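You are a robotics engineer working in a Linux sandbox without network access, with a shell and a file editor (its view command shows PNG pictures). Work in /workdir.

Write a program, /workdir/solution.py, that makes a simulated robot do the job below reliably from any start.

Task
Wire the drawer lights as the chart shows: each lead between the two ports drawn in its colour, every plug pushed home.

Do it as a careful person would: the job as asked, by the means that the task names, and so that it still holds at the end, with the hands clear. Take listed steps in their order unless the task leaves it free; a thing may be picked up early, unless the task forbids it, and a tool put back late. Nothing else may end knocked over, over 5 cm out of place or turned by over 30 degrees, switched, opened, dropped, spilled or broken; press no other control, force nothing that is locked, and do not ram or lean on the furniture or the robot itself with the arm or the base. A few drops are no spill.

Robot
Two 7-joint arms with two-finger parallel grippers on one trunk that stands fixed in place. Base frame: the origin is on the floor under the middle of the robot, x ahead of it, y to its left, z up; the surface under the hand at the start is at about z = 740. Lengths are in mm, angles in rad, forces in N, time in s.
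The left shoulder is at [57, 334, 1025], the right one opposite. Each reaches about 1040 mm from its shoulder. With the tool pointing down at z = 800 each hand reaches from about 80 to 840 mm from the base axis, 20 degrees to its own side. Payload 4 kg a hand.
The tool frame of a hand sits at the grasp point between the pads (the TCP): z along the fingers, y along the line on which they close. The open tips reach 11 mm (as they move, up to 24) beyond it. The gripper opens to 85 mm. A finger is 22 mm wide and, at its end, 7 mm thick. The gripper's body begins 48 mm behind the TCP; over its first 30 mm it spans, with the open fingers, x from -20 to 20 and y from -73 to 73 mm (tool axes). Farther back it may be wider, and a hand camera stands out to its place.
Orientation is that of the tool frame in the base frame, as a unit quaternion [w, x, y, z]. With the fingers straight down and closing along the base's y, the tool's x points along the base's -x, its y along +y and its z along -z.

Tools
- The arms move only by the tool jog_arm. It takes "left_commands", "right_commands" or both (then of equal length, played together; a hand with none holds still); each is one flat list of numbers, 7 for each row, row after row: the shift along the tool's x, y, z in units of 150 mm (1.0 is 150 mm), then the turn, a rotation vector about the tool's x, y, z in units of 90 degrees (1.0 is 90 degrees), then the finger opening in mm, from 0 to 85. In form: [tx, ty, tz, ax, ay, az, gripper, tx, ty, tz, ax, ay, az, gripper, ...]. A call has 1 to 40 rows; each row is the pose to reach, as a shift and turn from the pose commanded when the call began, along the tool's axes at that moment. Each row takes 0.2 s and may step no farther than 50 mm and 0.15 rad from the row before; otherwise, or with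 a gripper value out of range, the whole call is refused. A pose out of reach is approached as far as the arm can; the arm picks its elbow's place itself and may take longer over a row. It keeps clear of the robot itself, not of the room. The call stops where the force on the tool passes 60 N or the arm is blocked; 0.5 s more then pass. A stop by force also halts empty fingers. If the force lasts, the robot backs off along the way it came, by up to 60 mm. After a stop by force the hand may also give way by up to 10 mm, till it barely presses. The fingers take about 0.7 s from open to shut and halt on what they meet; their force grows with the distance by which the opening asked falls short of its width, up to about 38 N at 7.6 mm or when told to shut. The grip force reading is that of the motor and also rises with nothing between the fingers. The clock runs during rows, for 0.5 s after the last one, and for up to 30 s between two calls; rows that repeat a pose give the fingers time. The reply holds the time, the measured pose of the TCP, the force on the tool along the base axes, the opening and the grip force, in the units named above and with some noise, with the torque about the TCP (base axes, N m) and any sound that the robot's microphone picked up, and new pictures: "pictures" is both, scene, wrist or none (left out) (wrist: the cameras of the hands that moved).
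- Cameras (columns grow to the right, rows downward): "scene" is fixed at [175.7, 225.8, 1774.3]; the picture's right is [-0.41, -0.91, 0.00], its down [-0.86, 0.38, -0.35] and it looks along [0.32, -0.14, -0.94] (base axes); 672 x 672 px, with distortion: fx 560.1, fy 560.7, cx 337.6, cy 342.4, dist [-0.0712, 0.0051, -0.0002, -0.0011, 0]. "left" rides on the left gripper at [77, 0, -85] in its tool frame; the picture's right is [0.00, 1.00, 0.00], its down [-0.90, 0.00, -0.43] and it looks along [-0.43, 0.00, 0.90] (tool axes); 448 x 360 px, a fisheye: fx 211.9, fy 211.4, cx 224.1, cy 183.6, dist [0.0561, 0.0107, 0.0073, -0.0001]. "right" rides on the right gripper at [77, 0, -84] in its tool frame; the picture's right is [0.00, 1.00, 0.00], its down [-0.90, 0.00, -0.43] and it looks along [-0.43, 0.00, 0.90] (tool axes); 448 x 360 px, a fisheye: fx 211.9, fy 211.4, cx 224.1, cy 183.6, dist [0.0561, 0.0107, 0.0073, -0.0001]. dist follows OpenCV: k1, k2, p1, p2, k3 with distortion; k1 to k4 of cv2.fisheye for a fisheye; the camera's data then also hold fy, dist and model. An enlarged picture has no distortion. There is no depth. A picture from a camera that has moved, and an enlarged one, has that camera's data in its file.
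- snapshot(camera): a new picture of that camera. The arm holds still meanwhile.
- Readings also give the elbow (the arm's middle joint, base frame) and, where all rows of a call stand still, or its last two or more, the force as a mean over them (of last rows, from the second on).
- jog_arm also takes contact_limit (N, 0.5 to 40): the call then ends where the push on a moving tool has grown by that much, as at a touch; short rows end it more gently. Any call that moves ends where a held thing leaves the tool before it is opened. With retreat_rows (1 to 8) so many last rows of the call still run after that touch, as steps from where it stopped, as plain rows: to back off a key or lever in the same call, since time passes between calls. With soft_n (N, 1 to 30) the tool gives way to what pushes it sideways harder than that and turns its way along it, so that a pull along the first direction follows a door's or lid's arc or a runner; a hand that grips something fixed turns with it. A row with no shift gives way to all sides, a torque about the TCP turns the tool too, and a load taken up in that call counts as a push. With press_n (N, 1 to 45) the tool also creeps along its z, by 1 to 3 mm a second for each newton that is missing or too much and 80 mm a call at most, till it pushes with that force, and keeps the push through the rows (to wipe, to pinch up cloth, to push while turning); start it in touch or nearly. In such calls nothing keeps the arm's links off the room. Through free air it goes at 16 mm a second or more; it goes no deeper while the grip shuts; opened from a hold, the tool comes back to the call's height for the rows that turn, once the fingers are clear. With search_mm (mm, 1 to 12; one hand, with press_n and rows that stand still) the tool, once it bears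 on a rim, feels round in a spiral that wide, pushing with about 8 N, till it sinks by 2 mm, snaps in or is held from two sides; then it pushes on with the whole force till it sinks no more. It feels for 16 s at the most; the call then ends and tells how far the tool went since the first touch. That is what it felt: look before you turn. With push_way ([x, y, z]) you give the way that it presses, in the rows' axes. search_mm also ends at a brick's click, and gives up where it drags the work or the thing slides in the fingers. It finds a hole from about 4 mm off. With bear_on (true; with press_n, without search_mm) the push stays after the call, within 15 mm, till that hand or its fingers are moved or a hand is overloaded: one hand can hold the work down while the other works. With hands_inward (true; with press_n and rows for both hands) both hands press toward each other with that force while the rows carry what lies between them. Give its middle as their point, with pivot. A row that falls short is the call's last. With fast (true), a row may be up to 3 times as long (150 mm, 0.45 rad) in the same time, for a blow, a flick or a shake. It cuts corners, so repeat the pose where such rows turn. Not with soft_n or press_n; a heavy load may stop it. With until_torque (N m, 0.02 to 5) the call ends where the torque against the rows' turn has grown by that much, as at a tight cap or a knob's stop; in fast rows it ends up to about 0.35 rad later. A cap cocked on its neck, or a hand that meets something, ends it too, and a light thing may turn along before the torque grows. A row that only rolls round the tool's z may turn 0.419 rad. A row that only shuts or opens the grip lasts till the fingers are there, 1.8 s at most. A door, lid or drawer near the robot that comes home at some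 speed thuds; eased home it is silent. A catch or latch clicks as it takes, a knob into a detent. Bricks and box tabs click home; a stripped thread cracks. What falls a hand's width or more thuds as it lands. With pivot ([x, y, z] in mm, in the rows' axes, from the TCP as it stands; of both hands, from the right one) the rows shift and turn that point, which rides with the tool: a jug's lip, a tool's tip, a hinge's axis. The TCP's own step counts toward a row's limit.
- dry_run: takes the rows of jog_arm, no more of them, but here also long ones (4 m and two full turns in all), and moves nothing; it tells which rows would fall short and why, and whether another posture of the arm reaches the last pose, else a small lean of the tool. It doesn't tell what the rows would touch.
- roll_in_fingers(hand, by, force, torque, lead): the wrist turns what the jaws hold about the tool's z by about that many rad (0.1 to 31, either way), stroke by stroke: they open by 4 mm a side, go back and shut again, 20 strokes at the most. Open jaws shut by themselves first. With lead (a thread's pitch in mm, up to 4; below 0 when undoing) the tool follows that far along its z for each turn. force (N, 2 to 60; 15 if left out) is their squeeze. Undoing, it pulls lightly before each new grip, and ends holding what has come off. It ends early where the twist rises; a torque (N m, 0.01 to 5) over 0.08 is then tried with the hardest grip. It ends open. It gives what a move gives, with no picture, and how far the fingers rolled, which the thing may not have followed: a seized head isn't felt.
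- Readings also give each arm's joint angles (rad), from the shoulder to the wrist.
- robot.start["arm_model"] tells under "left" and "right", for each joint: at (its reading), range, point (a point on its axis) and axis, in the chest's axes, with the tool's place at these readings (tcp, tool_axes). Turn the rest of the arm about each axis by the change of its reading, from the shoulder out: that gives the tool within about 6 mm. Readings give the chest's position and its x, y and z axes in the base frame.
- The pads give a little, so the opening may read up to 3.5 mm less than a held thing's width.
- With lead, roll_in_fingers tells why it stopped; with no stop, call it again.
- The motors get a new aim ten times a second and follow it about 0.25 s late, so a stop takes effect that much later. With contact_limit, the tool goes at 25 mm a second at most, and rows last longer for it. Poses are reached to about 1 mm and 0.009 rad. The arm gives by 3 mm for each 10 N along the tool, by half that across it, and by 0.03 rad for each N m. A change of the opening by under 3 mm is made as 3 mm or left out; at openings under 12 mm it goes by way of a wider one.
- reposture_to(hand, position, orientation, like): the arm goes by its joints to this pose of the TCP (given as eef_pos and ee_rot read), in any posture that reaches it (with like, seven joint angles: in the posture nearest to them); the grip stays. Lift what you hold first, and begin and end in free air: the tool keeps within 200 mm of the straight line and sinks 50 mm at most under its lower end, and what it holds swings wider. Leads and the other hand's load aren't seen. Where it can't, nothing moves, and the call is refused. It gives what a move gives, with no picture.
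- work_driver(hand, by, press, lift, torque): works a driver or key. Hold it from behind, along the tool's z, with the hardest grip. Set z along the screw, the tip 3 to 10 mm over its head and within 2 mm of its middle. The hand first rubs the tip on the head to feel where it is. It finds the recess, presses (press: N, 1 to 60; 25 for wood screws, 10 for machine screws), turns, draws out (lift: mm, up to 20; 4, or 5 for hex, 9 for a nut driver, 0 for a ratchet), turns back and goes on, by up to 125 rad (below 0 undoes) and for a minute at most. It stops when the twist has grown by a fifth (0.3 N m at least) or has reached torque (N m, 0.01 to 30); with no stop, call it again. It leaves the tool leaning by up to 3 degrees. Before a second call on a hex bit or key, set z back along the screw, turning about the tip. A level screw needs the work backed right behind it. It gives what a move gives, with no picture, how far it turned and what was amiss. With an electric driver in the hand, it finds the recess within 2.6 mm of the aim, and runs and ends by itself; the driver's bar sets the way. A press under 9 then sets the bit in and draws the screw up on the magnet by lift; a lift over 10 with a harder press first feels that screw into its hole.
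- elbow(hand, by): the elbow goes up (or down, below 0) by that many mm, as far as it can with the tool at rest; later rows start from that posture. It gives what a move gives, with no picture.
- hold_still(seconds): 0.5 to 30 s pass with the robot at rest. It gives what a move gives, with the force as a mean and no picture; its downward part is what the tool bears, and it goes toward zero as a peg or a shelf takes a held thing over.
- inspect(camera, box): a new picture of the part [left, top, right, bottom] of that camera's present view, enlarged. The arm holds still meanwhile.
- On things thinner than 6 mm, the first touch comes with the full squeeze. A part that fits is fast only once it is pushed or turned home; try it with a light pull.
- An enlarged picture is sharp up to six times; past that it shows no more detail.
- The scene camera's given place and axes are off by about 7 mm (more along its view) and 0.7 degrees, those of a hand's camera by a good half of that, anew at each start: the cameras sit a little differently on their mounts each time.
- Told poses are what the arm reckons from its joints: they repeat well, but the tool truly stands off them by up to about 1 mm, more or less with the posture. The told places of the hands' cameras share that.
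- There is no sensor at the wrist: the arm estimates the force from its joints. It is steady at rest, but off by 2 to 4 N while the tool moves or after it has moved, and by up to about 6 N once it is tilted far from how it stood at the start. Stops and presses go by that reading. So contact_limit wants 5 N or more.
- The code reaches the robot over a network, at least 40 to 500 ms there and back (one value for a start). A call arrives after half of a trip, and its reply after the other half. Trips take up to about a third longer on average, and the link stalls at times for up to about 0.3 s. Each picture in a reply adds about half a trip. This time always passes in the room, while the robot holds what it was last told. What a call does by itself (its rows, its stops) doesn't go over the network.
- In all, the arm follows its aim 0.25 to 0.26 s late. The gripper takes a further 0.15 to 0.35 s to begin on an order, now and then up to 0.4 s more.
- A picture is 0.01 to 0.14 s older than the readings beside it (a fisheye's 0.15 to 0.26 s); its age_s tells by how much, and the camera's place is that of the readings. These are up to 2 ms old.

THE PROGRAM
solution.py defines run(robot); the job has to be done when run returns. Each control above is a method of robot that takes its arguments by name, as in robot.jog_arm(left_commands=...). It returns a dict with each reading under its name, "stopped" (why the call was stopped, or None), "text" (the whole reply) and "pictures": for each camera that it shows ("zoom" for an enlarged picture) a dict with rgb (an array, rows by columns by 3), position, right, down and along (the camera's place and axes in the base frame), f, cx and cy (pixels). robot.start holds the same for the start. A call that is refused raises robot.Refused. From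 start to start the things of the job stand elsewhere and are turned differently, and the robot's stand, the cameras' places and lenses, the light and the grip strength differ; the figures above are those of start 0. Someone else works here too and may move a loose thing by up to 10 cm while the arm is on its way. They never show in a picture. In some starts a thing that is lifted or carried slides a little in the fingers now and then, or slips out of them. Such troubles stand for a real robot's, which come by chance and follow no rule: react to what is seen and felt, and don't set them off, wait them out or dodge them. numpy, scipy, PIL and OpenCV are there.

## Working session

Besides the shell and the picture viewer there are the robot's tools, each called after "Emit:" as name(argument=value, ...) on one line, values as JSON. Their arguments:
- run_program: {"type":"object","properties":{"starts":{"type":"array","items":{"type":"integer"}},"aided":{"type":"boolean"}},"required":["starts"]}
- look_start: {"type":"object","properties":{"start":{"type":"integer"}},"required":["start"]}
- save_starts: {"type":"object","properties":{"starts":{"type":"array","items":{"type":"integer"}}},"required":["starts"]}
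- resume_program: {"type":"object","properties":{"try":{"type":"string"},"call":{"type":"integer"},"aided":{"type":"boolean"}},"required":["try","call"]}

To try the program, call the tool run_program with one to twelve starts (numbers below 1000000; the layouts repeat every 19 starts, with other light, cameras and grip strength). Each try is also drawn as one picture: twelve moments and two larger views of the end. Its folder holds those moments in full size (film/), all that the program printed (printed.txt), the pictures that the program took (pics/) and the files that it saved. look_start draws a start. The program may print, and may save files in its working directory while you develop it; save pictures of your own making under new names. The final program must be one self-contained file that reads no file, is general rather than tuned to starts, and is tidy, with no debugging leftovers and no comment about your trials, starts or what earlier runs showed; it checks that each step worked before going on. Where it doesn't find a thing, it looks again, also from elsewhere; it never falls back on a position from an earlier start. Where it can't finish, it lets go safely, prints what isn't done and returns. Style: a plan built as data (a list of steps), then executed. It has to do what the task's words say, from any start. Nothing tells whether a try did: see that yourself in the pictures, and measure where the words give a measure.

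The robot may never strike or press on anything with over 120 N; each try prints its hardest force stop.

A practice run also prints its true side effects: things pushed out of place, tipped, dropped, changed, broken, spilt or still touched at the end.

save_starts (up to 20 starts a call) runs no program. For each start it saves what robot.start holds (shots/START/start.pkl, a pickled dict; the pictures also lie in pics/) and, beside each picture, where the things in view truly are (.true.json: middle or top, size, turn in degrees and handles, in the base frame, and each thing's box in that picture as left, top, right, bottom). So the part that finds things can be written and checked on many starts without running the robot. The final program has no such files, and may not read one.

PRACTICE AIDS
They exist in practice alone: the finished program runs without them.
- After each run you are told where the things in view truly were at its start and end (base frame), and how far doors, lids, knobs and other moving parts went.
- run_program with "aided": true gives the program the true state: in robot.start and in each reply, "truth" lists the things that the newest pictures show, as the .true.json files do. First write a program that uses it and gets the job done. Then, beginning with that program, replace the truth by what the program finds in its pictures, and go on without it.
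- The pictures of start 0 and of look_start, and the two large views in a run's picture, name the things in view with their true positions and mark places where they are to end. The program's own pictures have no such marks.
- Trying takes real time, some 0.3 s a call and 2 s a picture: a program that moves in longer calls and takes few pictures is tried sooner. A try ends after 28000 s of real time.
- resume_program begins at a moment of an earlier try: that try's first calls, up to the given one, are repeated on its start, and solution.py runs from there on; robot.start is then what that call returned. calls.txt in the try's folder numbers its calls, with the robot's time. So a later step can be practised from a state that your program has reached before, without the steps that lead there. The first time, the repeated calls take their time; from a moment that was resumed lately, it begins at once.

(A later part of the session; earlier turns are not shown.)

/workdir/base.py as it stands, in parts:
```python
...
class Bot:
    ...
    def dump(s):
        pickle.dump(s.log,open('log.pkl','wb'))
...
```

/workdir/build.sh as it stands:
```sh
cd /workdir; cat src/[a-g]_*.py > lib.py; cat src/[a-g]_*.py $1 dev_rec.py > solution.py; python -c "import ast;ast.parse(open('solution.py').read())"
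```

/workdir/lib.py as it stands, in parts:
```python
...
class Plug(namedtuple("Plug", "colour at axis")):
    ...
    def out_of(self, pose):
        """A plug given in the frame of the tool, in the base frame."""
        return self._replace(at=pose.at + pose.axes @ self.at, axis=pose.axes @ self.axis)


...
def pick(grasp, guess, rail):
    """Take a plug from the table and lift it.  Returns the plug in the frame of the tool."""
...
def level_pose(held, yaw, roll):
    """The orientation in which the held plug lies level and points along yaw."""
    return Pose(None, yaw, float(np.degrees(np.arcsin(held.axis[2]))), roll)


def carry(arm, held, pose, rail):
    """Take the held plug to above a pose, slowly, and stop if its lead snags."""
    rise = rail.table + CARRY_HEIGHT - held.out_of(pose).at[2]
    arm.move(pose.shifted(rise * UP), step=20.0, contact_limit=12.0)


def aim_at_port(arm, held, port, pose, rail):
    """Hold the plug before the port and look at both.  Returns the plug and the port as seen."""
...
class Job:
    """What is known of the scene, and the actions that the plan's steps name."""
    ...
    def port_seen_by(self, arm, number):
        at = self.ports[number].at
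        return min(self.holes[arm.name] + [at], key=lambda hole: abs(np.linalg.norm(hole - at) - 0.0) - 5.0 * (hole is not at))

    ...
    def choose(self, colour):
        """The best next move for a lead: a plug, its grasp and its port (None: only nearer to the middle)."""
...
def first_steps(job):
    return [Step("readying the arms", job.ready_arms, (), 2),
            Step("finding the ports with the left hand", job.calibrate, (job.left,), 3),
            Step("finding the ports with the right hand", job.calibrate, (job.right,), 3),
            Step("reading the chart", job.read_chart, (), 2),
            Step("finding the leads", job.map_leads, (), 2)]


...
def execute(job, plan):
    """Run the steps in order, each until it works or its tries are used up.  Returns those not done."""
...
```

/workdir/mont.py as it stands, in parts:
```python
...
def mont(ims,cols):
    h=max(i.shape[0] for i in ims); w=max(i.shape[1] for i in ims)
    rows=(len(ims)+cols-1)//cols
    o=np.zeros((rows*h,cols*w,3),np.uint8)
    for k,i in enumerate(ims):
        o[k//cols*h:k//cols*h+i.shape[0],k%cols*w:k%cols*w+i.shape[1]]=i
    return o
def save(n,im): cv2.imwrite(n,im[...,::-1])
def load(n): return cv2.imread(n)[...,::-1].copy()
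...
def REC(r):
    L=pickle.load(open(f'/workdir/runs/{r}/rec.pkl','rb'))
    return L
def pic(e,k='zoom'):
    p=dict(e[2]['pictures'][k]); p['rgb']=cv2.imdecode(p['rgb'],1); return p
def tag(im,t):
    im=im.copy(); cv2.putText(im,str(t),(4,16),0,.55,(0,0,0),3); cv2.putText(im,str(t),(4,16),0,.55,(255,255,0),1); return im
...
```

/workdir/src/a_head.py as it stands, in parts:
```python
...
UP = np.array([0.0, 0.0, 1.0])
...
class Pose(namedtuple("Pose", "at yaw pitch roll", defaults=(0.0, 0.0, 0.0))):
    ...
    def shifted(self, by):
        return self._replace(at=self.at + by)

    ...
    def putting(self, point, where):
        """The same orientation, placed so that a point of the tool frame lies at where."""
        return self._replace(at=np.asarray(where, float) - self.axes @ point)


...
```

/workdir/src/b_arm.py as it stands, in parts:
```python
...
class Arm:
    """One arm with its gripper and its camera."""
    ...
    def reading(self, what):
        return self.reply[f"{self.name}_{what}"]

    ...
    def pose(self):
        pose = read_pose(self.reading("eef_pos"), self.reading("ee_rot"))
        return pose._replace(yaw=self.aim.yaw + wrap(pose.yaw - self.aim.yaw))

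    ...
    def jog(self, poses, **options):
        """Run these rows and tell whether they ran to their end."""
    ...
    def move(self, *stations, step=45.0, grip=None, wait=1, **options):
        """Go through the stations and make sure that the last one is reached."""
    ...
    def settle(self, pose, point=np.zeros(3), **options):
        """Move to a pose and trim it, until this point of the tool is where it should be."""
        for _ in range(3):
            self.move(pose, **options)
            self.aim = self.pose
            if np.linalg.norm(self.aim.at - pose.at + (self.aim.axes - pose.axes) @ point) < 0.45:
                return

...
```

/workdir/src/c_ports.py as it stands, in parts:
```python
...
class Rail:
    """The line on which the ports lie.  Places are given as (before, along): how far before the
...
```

```bash
cd /workdir && cat runs/011_start0/dev.txt | cut -c1-420; cat > calls.py <<'E'
import sys
from mont import *
L=REC(sys.argv[1])
for i in range(int(sys.argv[2]),min(int(sys.argv[3])+1,len(L))):
    n,kw,r=L[i]
    h='left' if ('left_commands' in kw or kw.get('hand')=='left' or kw.get('camera')=='left') else 'right'
    o={k:v for k,v in kw.items() if 'commands' not in k and k not in('hand','camera','box')}
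    if 'clock' in r and h+'_eef_pos' in r:
        c=kw.get(h+'_commands',[]); extra=[l for l in r['text'].splitlines() if l.startswith(('heard','note')) or 'short' in l]
        print(i,n,h[0],len(c)//7,o,r['clock'],r[h+'_eef_pos'],'F',r[h+'_contact_force'],'op',r[h+'_opening'],(r[h+'_joint angles'],r[h+'_elbow']) if len(sys.argv)>4 else '',(r['stopped'] or '')[:150],extra or '')
    else: print(i,n,h[0],r.get('text','')[:200] if n!='inspect' else '')
E
python calls.py 011_start0 160 170 j
```

```text
[0] STEP readying the arms
[8] STEP finding the ports with the left hand
[39] left table seen 739.0 felt 740.5 [-2.99 -2.12 -4.37 -0.75  0.07  0.3 ]
[39] left mount [-2.86 -1.28 -5.26 -0.72  0.05  0.29] [[654.5 654.7 654.5 654.  653.7 653.9 653.8 653.7 653.9 654.  654. ]
 [523.7 448.6 403.6 323.6 278.9 200.9 133.8  63.9  22.  -20.  -62.1]
 [774.3 774.  773.9 774.1 774.4 773.8 774.  774.4 774.4 774.4 774.4]]
[39] STEP finding the ports with the right hand
[65] right table seen 740.2 felt 739.9 [ 4.26 -4.55  6.43 -0.06  0.39 -0.05]
[65] right mount [ 4.27 -4.67  6.59 -0.06  0.39 -0.05] [[ 655.2  655.1  655.3  655.   654.9  654.4  654.1]
 [  63.3   21.4  -20.8  -62.9 -104.8 -176.5 -243.2]
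 [ 774.   774.   773.5  773.9  773.9  774.4  774.5]]
[65] STEP reading the chart
[68] chart ('orange', 'orange', 'red', 'red', 'yellow', 'blue', 'green', 'yellow', 'blue', 'green', 'purple', 'black', 'purple', 'black')
[68] STEP finding the leads
[77] loose [('red', 588.0, 436.0, 30), ('orange', 539.0, 271.0, -30), ('blue', 474.0, 352.0, -20), ('blue', 459.0, 308.0, -20), ('yellow', 508.0, 68.0, 20), ('yellow', 522.0, 24.0, 20), ('purple', 543.0, 171.0, 0), ('purple', 541.0, 125.0, 0), ('green', 549.0, -178.0, 10), ('green', 558.0, -223.0, 10), ('black', 538.0, -43.0, 30), ('black', 558.0, -85.0, 20)]
[77] STEP plug 1 of the orange lead
[80]  find orange 271 [(520.0, 229.0, -30, 1.35, 0.0, 52.0), (539.0, 271.0, -30, 1.35, 0.0, 32.0)]
[81]  take orange [539. 271. 746.] left [-30.   0.  -0.] port 0 clock 122.9
[83]   first [538.9 272.1 746.5] -26.3 1.0 guess [539. 271. 746.] -30
[85]   plug [537.1 272.  749.6] -26.3 -1.4 1.0 [ 0. 37.]
[85]   grasp z 768.4 shift 0.0
[88]   opening 12.9 held [-3.1 -0.  18.5] [-1.     0.001  0.026] [-0.1  0.1 -0.2]
[90]   in hand [-2.1 -0.3 18.8] [-1.   -0.    0.03] tip [-23.7  -0.3  19.4] 0.9 12.9
[93]   in hand [-1.6 -0.2 18.9] [-0.999 -0.002  0.033] tip [-23.2  -0.2  19.6] 0.93 12.9
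[93]   hole off [-0.    0.18 -0.1 ] [0.76]
[95]   push 12.0 depth [-1.9 -0.3  0.2] [0.1, 0.0, 0.2] False True
[99]   in hand [-1.5 -0.4 19. ] [-0.999 -0.002  0.035] tip [-23.1  -0.4  19.8] 0.84 12.9
[99]   hole off [-0.    0.38 -0.52] [0.79]
[101]   push 12.0 depth [ 1.1 -0.6  0.7] [4.4, -2.9, -1.8] False True
[105]   in hand [-2.1 -0.2 18.9] [-0.999 -0.002  0.036] tip [-23.7  -0.3  19.7] 0.89 12.9
[105]   hole off [-0.    0.04  0.06] [0.73]
[108]   push 12.0 depth [-2.1  0.5  0.3] [-0.6, -1.3, -0.5] False True
[112]   in hand [-1.9 -0.5 19. ] [-0.999 -0.002  0.038] tip [-23.5  -0.5  19.9] 0.96 12.9
[112]   hole off [-0.    0.04 -0.33] [0.74]
[116]   push 12.0 depth [-2.  -0.7  0.4] [0.1, 0.8, 0.0] False True
[120]   in hand [-2.2 -0.6 19. ] [-0.999 -0.002  0.039] tip [-23.8  -0.6  19.9] 0.95 12.9
[120]   hole off [-0.    0.48  0.22] [0.76]
[122]   push 12.0 depth [-0.9 -0.2 -0. ] [-1.6, -1.1, -0.6] False True
[124] plug 1 of the orange lead: the orange plug did not go into its port
[130]  find orange 229 [(520.0, 295.0, -80, 1.32, 0.0, 6.0)]
[131]  take orange [520. 295. 746.] left [-80.   0.  -0.] port 0 clock 204.7
[133]   first [521.2 294.  746.5] -74.7 1.0 guess [520. 295. 746.] -80
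[135]   plug [520.8 294.6 747.4] -75.1 1.7 1.0 [0. 1.]
[135]   grasp z 765.4 shift 0.0
[140]   opening 12.9 held [-3.3  0.6 18.9] [-1.    -0.001 -0.031] [-0.6  0.1  0.9]
[142]   in hand [-2.4 -0.1 19.2] [-1.    -0.002 -0.027] tip [-24.   -0.1  18.6] 0.93 12.9
[145]   in hand [-2.2 -0.2 19.3] [-1.    -0.002 -0.026] tip [-23.8  -0.2  18.7] 0.81 12.9
[145]   hole off [-0.    0.04  0.16] [0.67]
[147]   push 12.0 depth [ 0.5  0.1 -0.2] [0.5, 0.8, -1.3] False True
[151]   in hand [-2.2 -0.3 19.3] [-1.    -0.002 -0.026] tip [-23.8  -0.4  18.8] 0.89 12.9
[151]   hole off [-0.    0.06  0.07] [0.71]
[155]   push 12.0 depth [ 3.9 -0.3 -0.8] [0.9, 0.1, -0.6] False True
[157]   push 25.0 depth [ 7.4 -0.4 -0.9] [-13.4, -3.1, 1.3] True False
[161]   home? orange [-0.2 -0.1  0. ] 0.9
[161] STEP plug 2 of the orange lead
[163]  find orange 524 [(631.0, 533.0, -20, 1.21, 0.0, 249.0)]
[164]  take orange [631. 533. 746.] left [-20.   0.  -0.] port 1 clock 261.4
[166]   first [633.9 532.5 746.5] -18.5 0.58 guess [631. 533. 746.] -20
[168]   plug [633.1 532.2 747.8] -19.2 0.2 0.71 [  0. 226.]
[168]   grasp z 768.4 shift 0.0
[169] plug 2 of the orange lead: the left arm fell short of [630. 533. 788.]
160 jog_arm l 7 {} 259.2 [640.2, 524.2, 845.7] F [1.1, 0.1, 0.0] op 22.4 ([0.028, 1.016, 0.836, 1.096, 2.447, -1.323, 0.719], [420.2, 326.9, 1242.0])  
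161 inspect l 
162 jog_arm l 6 {} 261.4 [528.7, 523.9, 985.4] F [0.0, -0.4, 0.3] op 19.6 ([0.14, 0.641, 0.955, 1.388, 2.621, -1.374, 0.819], [314.0, 302.8, 1359.1])  
163 inspect l 
164 dry_run l every row is in reach
165 jog_arm l 5 {} 264.1 [609.6, 482.0, 865.4] F [3.2, -1.5, -1.1] op 19.6 ([0.115, 0.867, 0.768, 1.314, 2.538, -1.196, 1.044], [382.0, 299.9, 1294.1])  
166 inspect l 
167 jog_arm l 3 {} 265.8 [630.7, 533.8, 813.3] F [1.0, -0.3, 1.4] op 19.6 ([-0.01, 1.0, 0.731, 1.201, 2.484, -1.169, 1.079], [416.0, 341.0, 1249.0])  
168 inspect l 
169 jog_arm l 2 {} 267.3 [630.5, 532.2, 794.5] F [-1.2, -2.5, 7.7] op 19.9 ([-0.014, 1.021, 0.714, 1.222, 2.466, -1.127, 1.101], [421.0, 342.0, 1241.0])  
170 jog_arm l 5 {} 268.9 [630.5, 533.1, 844.4] F [1.5, -0.5, -1.0] op 19.6 ([-0.005, 0.958, 0.745, 1.178, 2.508, -1.225, 1.068], [407.0, 339.1, 1262.9])  
```

View /workdir/runs/011_start0/film.png

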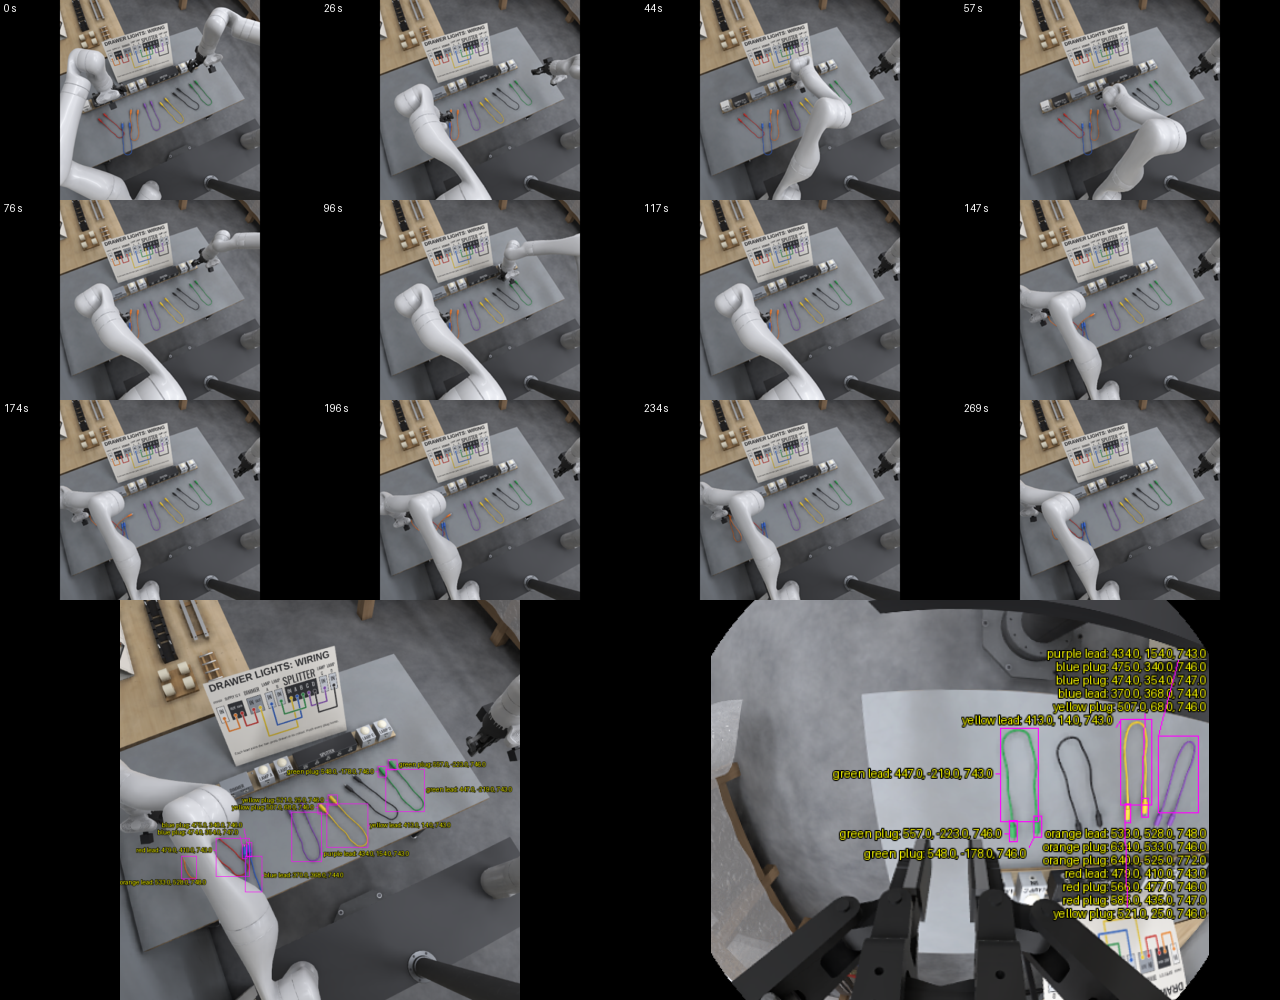

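```bash
cd /workdir && python calls.py 011_start0 86 129; python calls.py 011_start0 152 160;  python -c "
from mont import *
L=REC('011_start0')
print(L[95][2]['text']); print(L[157][2]['text'])
save('v/a.png',mont([tag(pic(L[i])['rgb'],i) for i in (83,85,90,93,130,145,161,163)],4))"
```

```text
86 jog_arm l 2 {} 128.4 [534.6, 273.3, 788.7] F [0.9, 0.5, -0.5] op 19.6   
87 jog_arm l 8 {'contact_limit': 9.0} 130.7 [534.3, 273.4, 768.1] F [1.0, 1.1, 0.4] op 19.6   
88 jog_arm l 3 {} 132.5 [534.4, 273.4, 768.2] F [1.0, 1.0, 0.4] op 12.9   
89 jog_arm l 13 {'contact_limit': 10.0} 135.8 [535.3, 273.0, 820.6] F [-0.6, 0.2, -1.5] op 12.9   
90 inspect l 
91 jog_arm l 15 {'contact_limit': 12.0} 147.5 [605.1, 524.3, 818.2] F [1.5, -1.1, -0.4] op 12.9   
92 jog_arm l 7 {'contact_limit': 12.0} 149.6 [618.1, 524.1, 792.7] F [2.1, -0.7, -0.7] op 12.9   
93 inspect l 
94 jog_arm l 4 {'contact_limit': 12.0} 151.4 [627.7, 524.6, 793.2] F [0.8, 0.3, -0.4] op 12.9   
95 jog_arm l 16 {'contact_limit': 12.0} 153.8 [628.9, 524.0, 793.5] F [0.1, 0.0, 0.2] op 12.9  stopped in row 9 (left hand): the force on the tool changed by as much as was asked; the commanded pose now lies on the row's line, as far along as th 
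96 jog_arm l 2 {} 154.8 [629.0, 524.4, 793.5] F [-0.7, -1.2, 0.7] op 12.9   
97 jog_arm l 6 {} 156.7 [617.2, 524.3, 793.4] F [1.4, -1.1, -1.2] op 12.9   
98 jog_arm l 2 {'contact_limit': 12.0} 157.7 [618.8, 524.6, 793.1] F [-0.3, -0.6, -0.9] op 12.9   
99 inspect l 
100 jog_arm l 4 {'contact_limit': 12.0} 159.5 [627.9, 524.2, 794.0] F [0.8, -1.5, -0.3] op 12.9   
101 jog_arm l 16 {'contact_limit': 12.0} 162.1 [631.8, 524.0, 794.9] F [4.4, -2.9, -1.8] op 12.9  stopped in row 10 (left hand): the force on the tool changed by as much as was asked; the commanded pose now lies on the row's line, as far along as t 
102 jog_arm l 2 {} 163.2 [631.6, 524.1, 794.7] F [5.4, -2.5, 0.1] op 12.9   
103 jog_arm l 6 {} 165.0 [618.1, 524.5, 794.1] F [3.1, 0.5, -1.6] op 12.9   
104 jog_arm l 2 {'contact_limit': 12.0} 166.1 [617.0, 524.8, 792.7] F [2.8, 0.8, -0.7] op 12.9   
105 inspect l 
106 jog_arm l 4 {'contact_limit': 12.0} 167.9 [626.1, 524.2, 791.2] F [1.0, -1.4, -2.3] op 12.9   
107 jog_arm l 2 {'contact_limit': 12.0} 169.0 [626.9, 524.0, 792.1] F [-0.1, 0.2, -2.1] op 12.9   
108 jog_arm l 16 {'contact_limit': 12.0} 171.3 [628.1, 524.4, 792.2] F [-0.6, -1.3, -0.5] op 12.9  stopped in row 9 (left hand): the force on the tool changed by as much as was asked; the commanded pose now lies on the row's line, as far along as th 
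109 jog_arm l 2 {} 172.4 [628.1, 524.5, 792.2] F [-0.9, -1.5, -0.8] op 12.9   
110 jog_arm l 6 {} 174.3 [616.4, 524.6, 791.1] F [1.2, 0.1, -1.5] op 12.9   
111 jog_arm l 2 {'contact_limit': 12.0} 175.3 [618.4, 523.6, 793.4] F [0.3, -1.0, -1.3] op 12.9   
112 inspect l 
113 jog_arm l 4 {'contact_limit': 12.0} 177.1 [627.7, 525.2, 792.5] F [0.3, 0.5, -0.8] op 12.9   
114 jog_arm l 2 {'contact_limit': 12.0} 178.2 [627.3, 526.0, 792.9] F [1.3, 1.4, -0.4] op 12.9   
115 jog_arm l 2 {'contact_limit': 12.0} 179.2 [627.4, 525.8, 793.0] F [1.2, 1.4, -0.7] op 12.9   
116 jog_arm l 16 {'contact_limit': 12.0} 181.6 [628.4, 524.8, 793.4] F [0.1, 0.8, 0.0] op 12.9  stopped in row 8 (left hand): the force on the tool changed by as much as was asked; the commanded pose now lies on the row's line, as far along as th 
117 jog_arm l 2 {} 182.7 [628.2, 525.1, 793.3] F [0.5, 0.9, -0.3] op 12.9   
118 jog_arm l 6 {} 184.5 [617.2, 525.3, 793.4] F [0.6, -0.2, 0.5] op 12.9   
119 jog_arm l 2 {'contact_limit': 12.0} 185.6 [618.2, 524.8, 792.1] F [0.3, -0.7, -0.2] op 12.9   
120 inspect l 
121 jog_arm l 4 {'contact_limit': 12.0} 187.4 [626.9, 523.6, 793.1] F [-1.5, -0.9, -1.0] op 12.9   
122 jog_arm l 16 {'contact_limit': 12.0} 190.1 [629.3, 523.5, 793.7] F [-1.6, -1.1, -0.6] op 12.9  stopped in row 10 (left hand): the force on the tool changed by as much as was asked; the commanded pose now lies on the row's line, as far along as t 
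123 jog_arm l 2 {} 191.1 [629.0, 523.5, 793.3] F [-2.1, -0.6, 1.1] op 12.9   
124 jog_arm l 6 {} 193.0 [617.6, 523.2, 793.8] F [0.3, 0.5, -1.4] op 12.9   
125 jog_arm l 10 {'contact_limit': 25.0} 195.7 [584.6, 522.9, 793.2] F [0.9, 0.6, -1.0] op 12.9   
126 jog_arm l 9 {'contact_limit': 6.0} 198.4 [584.5, 522.9, 768.5] F [2.9, -0.3, 1.7] op 12.9  stopped in row 9 (left hand): the force on the tool changed by as much as was asked; the commanded pose now lies on the row's line, as far along as th 
127 jog_arm l 3 {} 200.1 [584.5, 522.9, 768.5] F [2.9, -0.3, 1.3] op 24.5   
128 jog_arm l 6 {} 202.0 [584.5, 522.8, 840.2] F [0.6, -0.1, -1.4] op 24.5   
129 jog_arm l 10 {} 204.7 [529.7, 230.3, 986.2] F [0.2, 0.2, 0.9] op 19.6   
152 jog_arm l 4 {'contact_limit': 12.0} 244.9 [628.1, 523.7, 795.1] F [0.1, -1.6, 0.1] op 12.9   
153 jog_arm l 2 {'contact_limit': 12.0} 246.0 [628.3, 524.5, 795.3] F [0.6, -0.1, -0.1] op 12.9   
154 jog_arm l 2 {'contact_limit': 12.0} 247.1 [628.2, 523.6, 795.1] F [1.5, 0.1, -0.8] op 12.9   
155 jog_arm l 16 {'contact_limit': 12.0} 250.5 [635.4, 524.0, 794.7] F [0.9, 0.1, -0.6] op 12.9  stopped in row 14 (left hand): the force on the tool changed by as much as was asked; the commanded pose now lies on the row's line, as far along as t 
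156 jog_arm l 2 {} 251.6 [635.2, 524.1, 794.6] F [1.2, 1.1, -3.2] op 12.9   
157 jog_arm l 11 {'contact_limit': 25.0} 254.4 [638.8, 523.8, 794.5] F [-13.4, -3.1, 1.3] op 12.9   ['heard: snap']
158 jog_arm l 2 {} 255.5 [638.7, 523.7, 794.4] F [0.3, 0.0, -2.6] op 12.9   
159 jog_arm l 3 {} 257.2 [638.9, 524.2, 795.4] F [-0.2, -0.1, -0.2] op 22.4   
160 jog_arm l 7 {} 259.2 [640.2, 524.2, 845.7] F [1.1, 0.1, 0.0] op 22.4   
clock: 153.8
left_eef_pos: [628.9, 524.0, 793.5]
left_ee_rot: [0.012, 0.001, 1.0, -0.003]
left_contact_force: [0.1, 0.0, 0.2]
left_wrist_torque: [-0.15, -0.14, -0.16]
left_opening: 12.9
left_grasp_force: 37.4
left_joint angles: [0.038, 1.028, 0.794, 1.267, 2.381, -1.127, 0.82]
left_elbow: [423.0, 323.9, 1237.9]
right_eef_pos: [400.5, -330.7, 1039.3]
right_ee_rot: [0.001, 0.002, 1.0, 0.002]
right_contact_force: [1.2, -0.6, 0.3]
right_wrist_torque: [0.35, 0.11, -0.03]
right_opening: 19.9
right_grasp_force: 0.1
right_joint angles: [-0.963, 0.257, -1.178, 1.756, -2.899, -1.292, -0.274]
right_elbow: [109.9, -418.0, 1433.0]
left joints allow a turn about the tool's z of: [2.618, -4.014]
chest position: [0.1, -0.0, 1024.8]
chest axes: [[1.0, 0.0, 0.0], [0.0, 1.0, 0.0], [0.0, 0.0, 1.0]]
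stopped in row 9 (left hand): the force on the tool changed by as much as was asked; the commanded pose now lies on the row's line, as far along as the tool got
clock: 254.4
left_eef_pos: [638.8, 523.8, 794.5]
left_ee_rot: [-0.017, 0.0, 1.0, -0.002]
left_contact_force: [-13.4, -3.1, 1.3]
left_wrist_torque: [-0.34, 0.23, -0.19]
left_opening: 12.9
left_grasp_force: 37.8
left_joint angles: [0.024, 1.08, 0.81, 1.134, 2.414, -1.237, 0.745]
left_elbow: [432.9, 328.0, 1219.0]
right_eef_pos: [400.2, -330.8, 1039.4]
right_ee_rot: [0.001, 0.002, 1.0, 0.002]
right_contact_force: [1.2, -0.9, -1.0]
right_wrist_torque: [0.21, 0.14, -0.01]
right_opening: 19.9
right_grasp_force: 0.0
right_joint angles: [-0.963, 0.257, -1.176, 1.756, -2.899, -1.292, -0.274]
right_elbow: [109.9, -418.0, 1433.0]
left joints allow a turn about the tool's z of: [2.618, -4.014]
chest position: [-0.2, -0.1, 1024.8]
chest axes: [[1.0, 0.0, 0.0003], [0.0, 1.0, 0.0001], [-0.0003, -0.0001, 1.0]]
heard: snap
```

View /workdir/v/a.png

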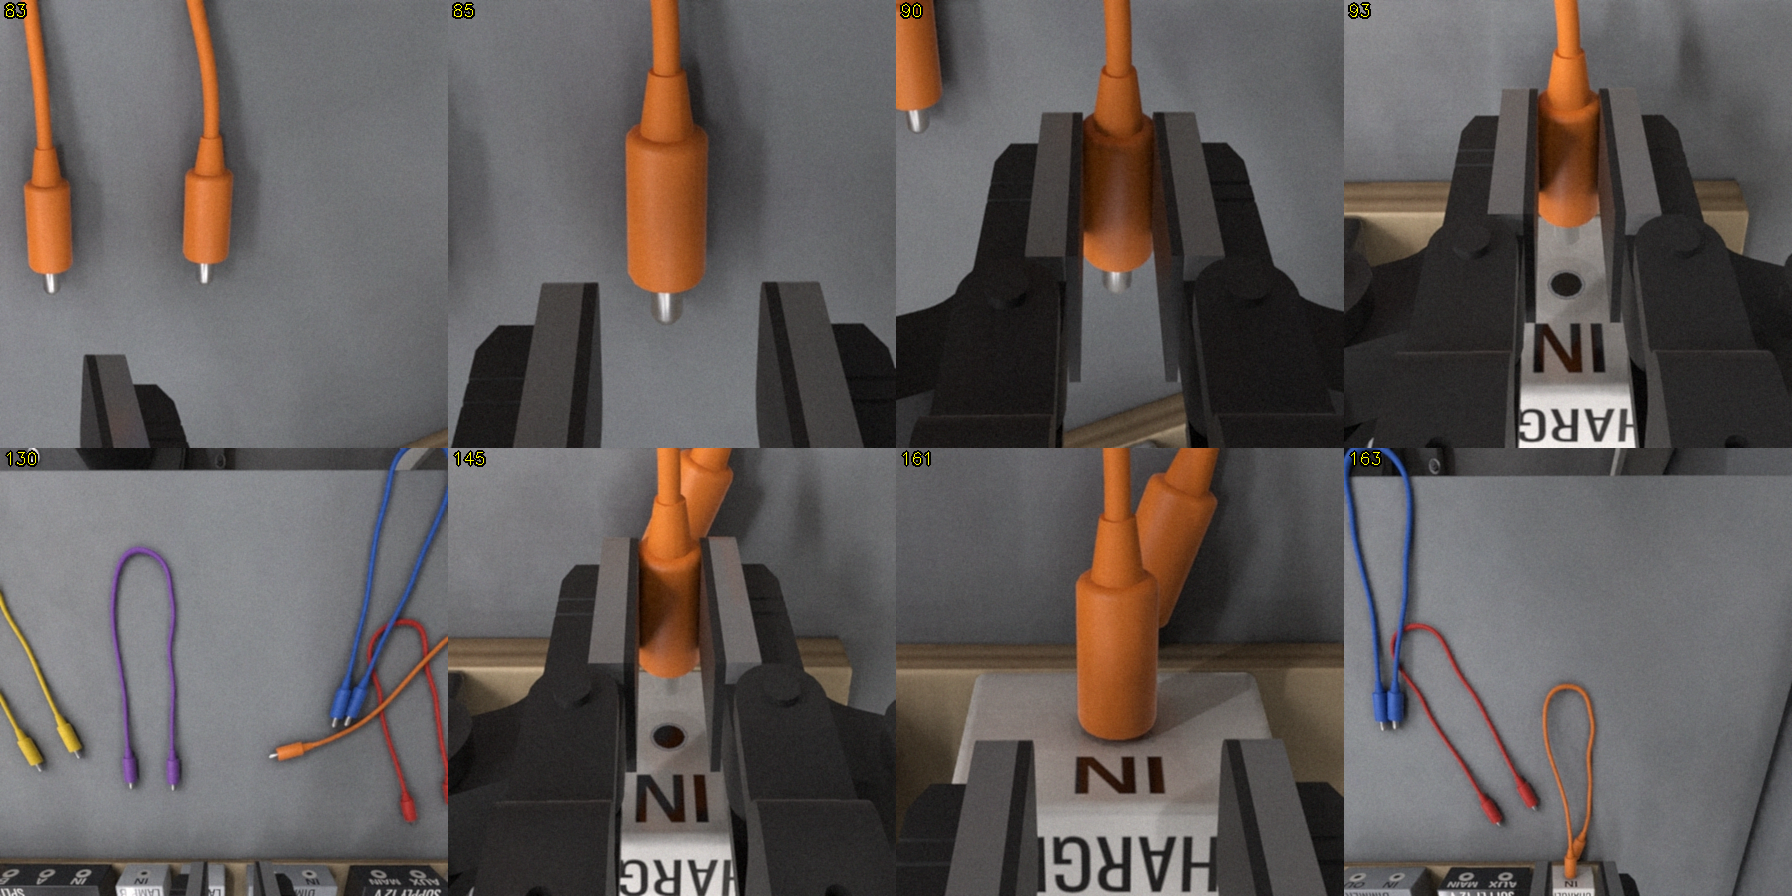

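```bash
cd /workdir && cat > dev_rec.py <<'E'


import pickle,builtins,base64,copy,sys,types
def _dump(job):
    d={k:v for k,v in job.__dict__.items() if k not in('left','right','arms')}
    def plain(v):
        if isinstance(v,Rail): return ('Rail',v.__dict__)
        if isinstance(v,tuple) and hasattr(v,'_fields'): return ('nt',type(v).__name__,[plain(x) for x in v])
        if isinstance(v,list): return [plain(x) for x in v]
        if isinstance(v,dict): return {k:plain(x) for k,x in v.items()}
        return copy.deepcopy(v)
    arms=[{k:(dict(v,rgb=np.zeros(v['rgb'].shape[:2]+(0,))) if k=='lens' else v) for k,v in a.__dict__.items() if k not in('robot','reply')} for a in job.arms]
    return pickle.dumps((plain(d),plain(arms)))
def _load(blob,robot):
    def back(v):
        if isinstance(v,tuple) and v[:1]==('Rail',):
            r=Rail.__new__(Rail); r.__dict__.update(v[1]); return r
        if isinstance(v,tuple) and v[:1]==('nt',): return globals()[v[1]](*[back(x) for x in v[2]])
        if isinstance(v,list): return [back(x) for x in v]
        if isinstance(v,dict): return {k:back(x) for k,x in v.items()}
        return v
    d,arms=map(back,pickle.loads(base64.b64decode(blob)))
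    job=Job.__new__(Job); job.__dict__.update(d); job.arms=[]
    for s in arms:
        a=Arm.__new__(Arm); a.__dict__.update(s); a.robot=robot; job.arms.append(a)
    job.left,job.right=job.arms; _JOB[:]=[job]
    r=robot.hold_still(seconds=0.5)
    for a in job.arms: a.reply=r
    return job
_JOB=[]
_init=Job.__init__
def _init2(s,r): _init(s,r); _JOB[:]=[s]
Job.__init__=_init2
class _Rec:
    def __init__(s,r): s.r=r; s.start=r.start; s.Refused=r.Refused; s.log=[('start',{},s.strip(r.start))]; s.states={}
    def strip(s,r):
        r=dict(r); r['pictures']={k:{a:(b if a!='rgb' else cv2.imencode('.png',b)[1]) for a,b in p.items()} for k,p in (r.get('pictures') or {}).items()}; return r
    def __getattr__(s,n):
        def f(**kw):
            if _JOB: s.states[len(s.log)-1]=_dump(_JOB[0])
            try: r=getattr(s.r,n)(**kw)
            except s.r.Refused as e:
                s.log.append((n,kw,{'refused':str(e)})); raise
            s.log.append((n,kw,s.strip(r))); return r
        return f
_run=run
def run(robot):
    rec=_Rec(robot); globals()['REC']=rec
    def pr(*a,**k):
        builtins.print(f'[{len(rec.log)-1}]',*a,file=open('dev.txt','a'),**k)
        if str(a[0]).startswith(('Not done','All leads')): builtins.print(*a)
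    globals()['print']=pr
    try: (experiment(_load(STATE,rec)) if 'STATE' in globals() else _run(rec))
    finally:
        pickle.dump(rec.log,open('rec.pkl','wb')); pickle.dump(rec.states,open('states.pkl','wb'))
E
cat > resume.sh <<'E'
# resume.sh RUN CALL experiment.py
cd /workdir; python -c "
import pickle,base64
print('STATE=',base64.b64encode(pickle.load(open('runs/$1/states.pkl','rb'))[$2]))" > /tmp/state.py; cat $3 >> /tmp/state.py; sh build.sh /tmp/state.py
E
cat > x1.py <<'E'
def run(robot):
    job=Job(robot); execute(job,first_steps(job))
    plug,grasp,number=job.choose('red'); held=pick(grasp,plug,job.rail); arm=grasp.arm; rail=job.rail
    port=job.port_seen_by(arm,number); pose=level_pose(held,rail.yaw,0)
    carry(arm,held,pose.putting(held.tip,port-25*rail.inward),rail)
    for aside,up in ((0,4.5),(0,3),(0,2),(0,1),(0,0),(0,-1),(0,-2),(0,-3),(1,0),(-1,0),(2,0),(-2,0),(3,0)):
        held,hole=aim_at_port(arm,held,port,pose,rail); print('OFFSET',aside,up)
        h=hole+aside*rail.leftward+up*UP
        arm.settle(pose.putting(held.tip,h-2*rail.inward),held.tip)
        f0=np.array(arm.reading('contact_force')); s=''
        for d in (0,1.5,3,4.5,6,7.5):
            arm.jog([pose.putting(held.tip,h+d*rail.inward)]*2); f=np.array(arm.reading('contact_force'))-f0
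            s+=f'\n   {d} tip {(held.out_of(arm.pose).tip-hole).round(1)} F {f.round(0)} {arm.heard}'
            if f[0]<-10 or arm.heard: break
        print(s)
        if arm.heard: break
        arm.move(arm.aim.shifted(-14*rail.inward),step=4)
E
sh build.sh x1.py
```

```text
(no output)
```

Emit:
run_program(starts=[0], aided=true)

```text
start 0: the program ran to its end; ended at 293 s after 231 calls; force stops 0; side effects: lr red lead b is still touched; picture: runs/012_start0/film.png
truly, at the start (base frame, mm): orange lead middle [429.0, 290.0, 743.0]; orange plug middle [539.0, 273.0, 746.0], turned -116.0 degrees; orange plug middle [518.0, 232.0, 746.0], turned -116.0 degrees; red lead middle [479.0, 410.0, 743.0]; red plug middle [566.0, 477.0, 746.0], turned -64.0 degrees; red plug middle [585.0, 435.0, 746.0], turned -65.0 degrees; yellow lead middle [413.0, 14.0, 743.0]; yellow plug middle [507.0, 68.0, 746.0], turned -72.0 degrees; yellow plug middle [521.0, 25.0, 746.0], turned -72.0 degrees; blue lead middle [365.0, 363.0, 744.0]; blue plug middle [474.0, 354.0, 747.0], turned -106.0 degrees; blue plug middle [459.0, 309.0, 746.0], turned -110.0 degrees; green lead middle [447.0, -219.0, 743.0]; green plug middle [548.0, -178.0, 746.0], turned -80.0 degrees; green plug middle [557.0, -223.0, 746.0], turned -80.0 degrees; purple lead middle [434.0, 154.0, 743.0]
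truly, at the end (base frame, mm): orange lead middle [429.0, 290.0, 743.0]; orange plug middle [539.0, 273.0, 746.0], turned -116.0 degrees; orange plug middle [518.0, 232.0, 746.0], turned -116.0 degrees; red lead middle [508.0, 372.0, 754.0]; red plug middle [580.0, 482.0, 747.0], turned -45.0 degrees; red plug middle [624.0, 328.0, 775.0], turned -90.0 degrees; yellow lead middle [413.0, 14.0, 743.0]; yellow plug middle [507.0, 68.0, 746.0], turned -72.0 degrees; yellow plug middle [521.0, 25.0, 746.0], turned -72.0 degrees; blue lead middle [365.0, 362.0, 743.0]; blue plug middle [473.0, 348.0, 747.0], turned -105.0 degrees; blue plug middle [459.0, 309.0, 746.0], turned -110.0 degrees; green lead middle [447.0, -219.0, 743.0]; green plug middle [548.0, -178.0, 746.0], turned -80.0 degrees; green plug middle [557.0, -223.0, 746.0], turned -80.0 degrees; purple lead middle [434.0, 154.0, 743.0]
```

```bash
cd /workdir && sed -n '/find red/,$p' runs/012_start0/dev.txt | grep -v "in hand" | cut -c1-150
```

```text
[80]  find red 440 [(568.0, 478.0, 30, 1.33, 0.0, 32.0), (587.0, 436.0, 30, 1.33, 0.0, 45.0)]
[83]   first [586.6 434.8 747. ] 25.4 1.0 guess [587. 436. 747.] 30
[85]   plug [586.3 434.3 748.2] 25.2 1.4 1.0 [ 0. 10.]
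[85]   grasp z 766.2 shift 0.0
[90]   opening 12.9 held [-2.9  0.3 18.2] [-1.    -0.005 -0.026] [ 0.2 -0.2  0.2]
[95]   hole off [0.   0.32 0.35] [0.69]
[95] OFFSET 0 4.5
[104] 
   0 tip [-1.   0.2  3.6] F [-2.  1. -0.] 
   1.5 tip [-0.8  0.2  3.4] F [-5.  0. -1.] 
   3 tip [-0.4  0.   3.4] F [-7.  0. -1.] 
   4.5 tip [ 0.5 -0.2  2.2] F [-9. -0. -2.] 
   6 tip [ 2.3 -0.2  1.9] F [-7. -1. -3.] 
   7.5 tip [ 2.8 -0.2  1.7] F [-8. -1. -2.] 
[107]   hole off [0.   0.54 0.64] [0.7]
[107] OFFSET 0 3
[116] 
   0 tip [-0.5 -0.3  3.2] F [-2.  1. -1.] 
   1.5 tip [-0.2 -0.4  3.1] F [-3.  0. -1.] 
   3 tip [ 0.  -0.3  2.5] F [-5.  1. -1.] 
   4.5 tip [ 0.9 -0.4  2.2] F [-7. -0. -1.] 
   6 tip [ 2.4 -0.5  1.2] F [-7. -0. -2.] 
   7.5 tip [ 2.7 -0.5  1.2] F [-8. -0. -2.] 
[119]   hole off [0.   0.81 0.43] [0.69]
[119] OFFSET 0 2
[127] 
   0 tip [ 0.1 -0.1  1.7] F [-1. -0.  1.] 
   1.5 tip [0.9 0.1 1.7] F [-4. -0.  2.] 
   3 tip [ 2.  -0.4  1.5] F [-5. -0.  1.] 
   4.5 tip [ 2.5 -0.3  1.6] F [-7. -1.  2.] 
   6 tip [ 3.1 -0.4  1.5] F [-9. -1.  3.] 
   7.5 tip [ 3.3 -0.4  1.5] F [-10.  -1.   3.] 
[130]   hole off [0.   0.62 0.43] [0.69]
[130] OFFSET 0 1
[139] 
   0 tip [-0.2  0.3  0.8] F [-2. -2.  1.] 
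   1.5 tip [ 0.3 -0.2  0.9] F [-5. -2.  2.] 
   3 tip [ 0.8 -0.6  1. ] F [-6. -1.  2.] 
   4.5 tip [ 2.6 -0.5  1.4] F [-7. -1.  3.] 
   6 tip [ 2.9 -0.5  1.3] F [-9. -2.  5.] 
   7.5 tip [ 3.4 -0.5  1.3] F [-11.  -1.   5.] 
[142]   hole off [0.   0.59 0.22] [0.68]
[142] OFFSET 0 0
[148] 
   0 tip [-0.5 -0.5  0.1] F [-4.  2.  2.] 
   1.5 tip [-0.3 -0.5  0.2] F [-8.  2.  3.] 
   3 tip [-0.4 -0.5  0.1] F [-9.  2.  4.] 
   4.5 tip [-0.3 -0.5  0.2] F [-12.   2.   4.] 
[151]   hole off [0.   0.66 0.71] [0.69]
[151] OFFSET 0 -1
[159] 
   0 tip [-0.4  0.4 -0.9] F [-1. -0. -1.] 
   1.5 tip [-0.1  0.  -0.9] F [-5. -1.  0.] 
   3 tip [-0.1  0.1 -0.8] F [-7.  0.  1.] 
   4.5 tip [-0.2  0.1 -0.8] F [-10.  -0.   2.] 
   6 tip [-0.3  0.3 -0.7] F [-12.  -1.   3.] 
[162]   hole off [0.   0.85 0.2 ] [0.68]
[162] OFFSET 0 -2
[169] 
   0 tip [-1.1  0.5 -2.1] F [-2.  0.  1.] 
   1.5 tip [-1.1  0.4 -2. ] F [-5. -0.  2.] 
   3 tip [-1.1  0.5 -2. ] F [-9.  0.  4.] 
   4.5 tip [-1.1  0.4 -2.1] F [-12.  -0.   4.] 
[172]   hole off [0.   0.43 0.37] [0.7]
[172] OFFSET 0 -3
[177] 
   0 tip [-1.2 -0.3 -2.7] F [-4.  0.  1.] 
   1.5 tip [-1.1 -0.3 -2.7] F [-6.  0.  1.] 
   3 tip [-1.1 -0.4 -2.6] F [-9.  0.  2.] 
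   4.5 tip [-1.2 -0.4 -2.6] F [-13.   1.   3.] 
[180]   hole off [0.   0.43 0.42] [0.68]
[180] OFFSET 1 0
[189] 
   0 tip [-0.5  0.8 -0.6] F [-2.  0. -0.] 
   1.5 tip [0.1 0.9 0.5] F [-5. -0.  1.] 
   3 tip [0.4 0.7 0.6] F [-6. -1.  1.] 
   4.5 tip [1.1 0.  0.6] F [-10.  -1.   2.] 
   6 tip [ 3.  -0.7  1. ] F [-8. -2.  2.] 
   7.5 tip [ 3.4 -0.8  1. ] F [-8. -2.  2.] 
[192]   hole off [0.   0.74 0.46] [0.68]
[192] OFFSET -1 0
[201] 
   0 tip [-0.2 -0.9  0.6] F [ 0. -0.  1.] 
   1.5 tip [ 0.7 -1.5  0.2] F [-2. -2.  2.] 
   3 tip [ 1.  -1.5  0.2] F [-4. -1.  3.] 
   4.5 tip [ 1.6 -1.   0.4] F [-6. -1.  4.] 
   6 tip [ 3.  -0.9  0.8] F [-8. -1.  4.] 
   7.5 tip [ 3.5 -1.   0.8] F [-9. -1.  5.] 
[204]   hole off [0.   0.64 0.36] [0.68]
[204] OFFSET 2 0
[210] 
   0 tip [-1.2  2.4  0.1] F [-3. -2.  1.] 
   1.5 tip [-1.2  2.1 -0.3] F [-7. -1.  1.] 
   3 tip [-1.1  2.1 -0.4] F [-10.  -1.   3.] 
[213]   hole off [0.   0.42 0.6 ] [0.72]
[213] OFFSET -2 0
[222] 
   0 tip [ 0.  -2.2  0. ] F [-2. -1. -1.] 
   1.5 tip [ 0.4 -1.8  0.1] F [-3. -0. -0.] 
   3 tip [ 0.8 -1.3  0.2] F [-6. -0.  1.] 
   4.5 tip [ 2.8 -0.6  0.5] F [-5.  1.  2.] 
   6 tip [ 3.2 -0.7  0.5] F [-7.  1.  4.] 
   7.5 tip [ 3.3 -0.7  0.7] F [-9.  0.  4.] 
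[225]   hole off [0.   0.42 0.48] [0.67]
[225] OFFSET 3 0
[230] 
   0 tip [-0.9  3.   0.1] F [-2. -0.  1.] 
   1.5 tip [-0.9  3.   0.1] F [-4. -0.  2.] 
   3 tip [-0.9  3.   0. ] F [-8. -0.  3.] 
   4.5 tip [-0.9  3.   0.1] F [-10.   0.   4.] 
```

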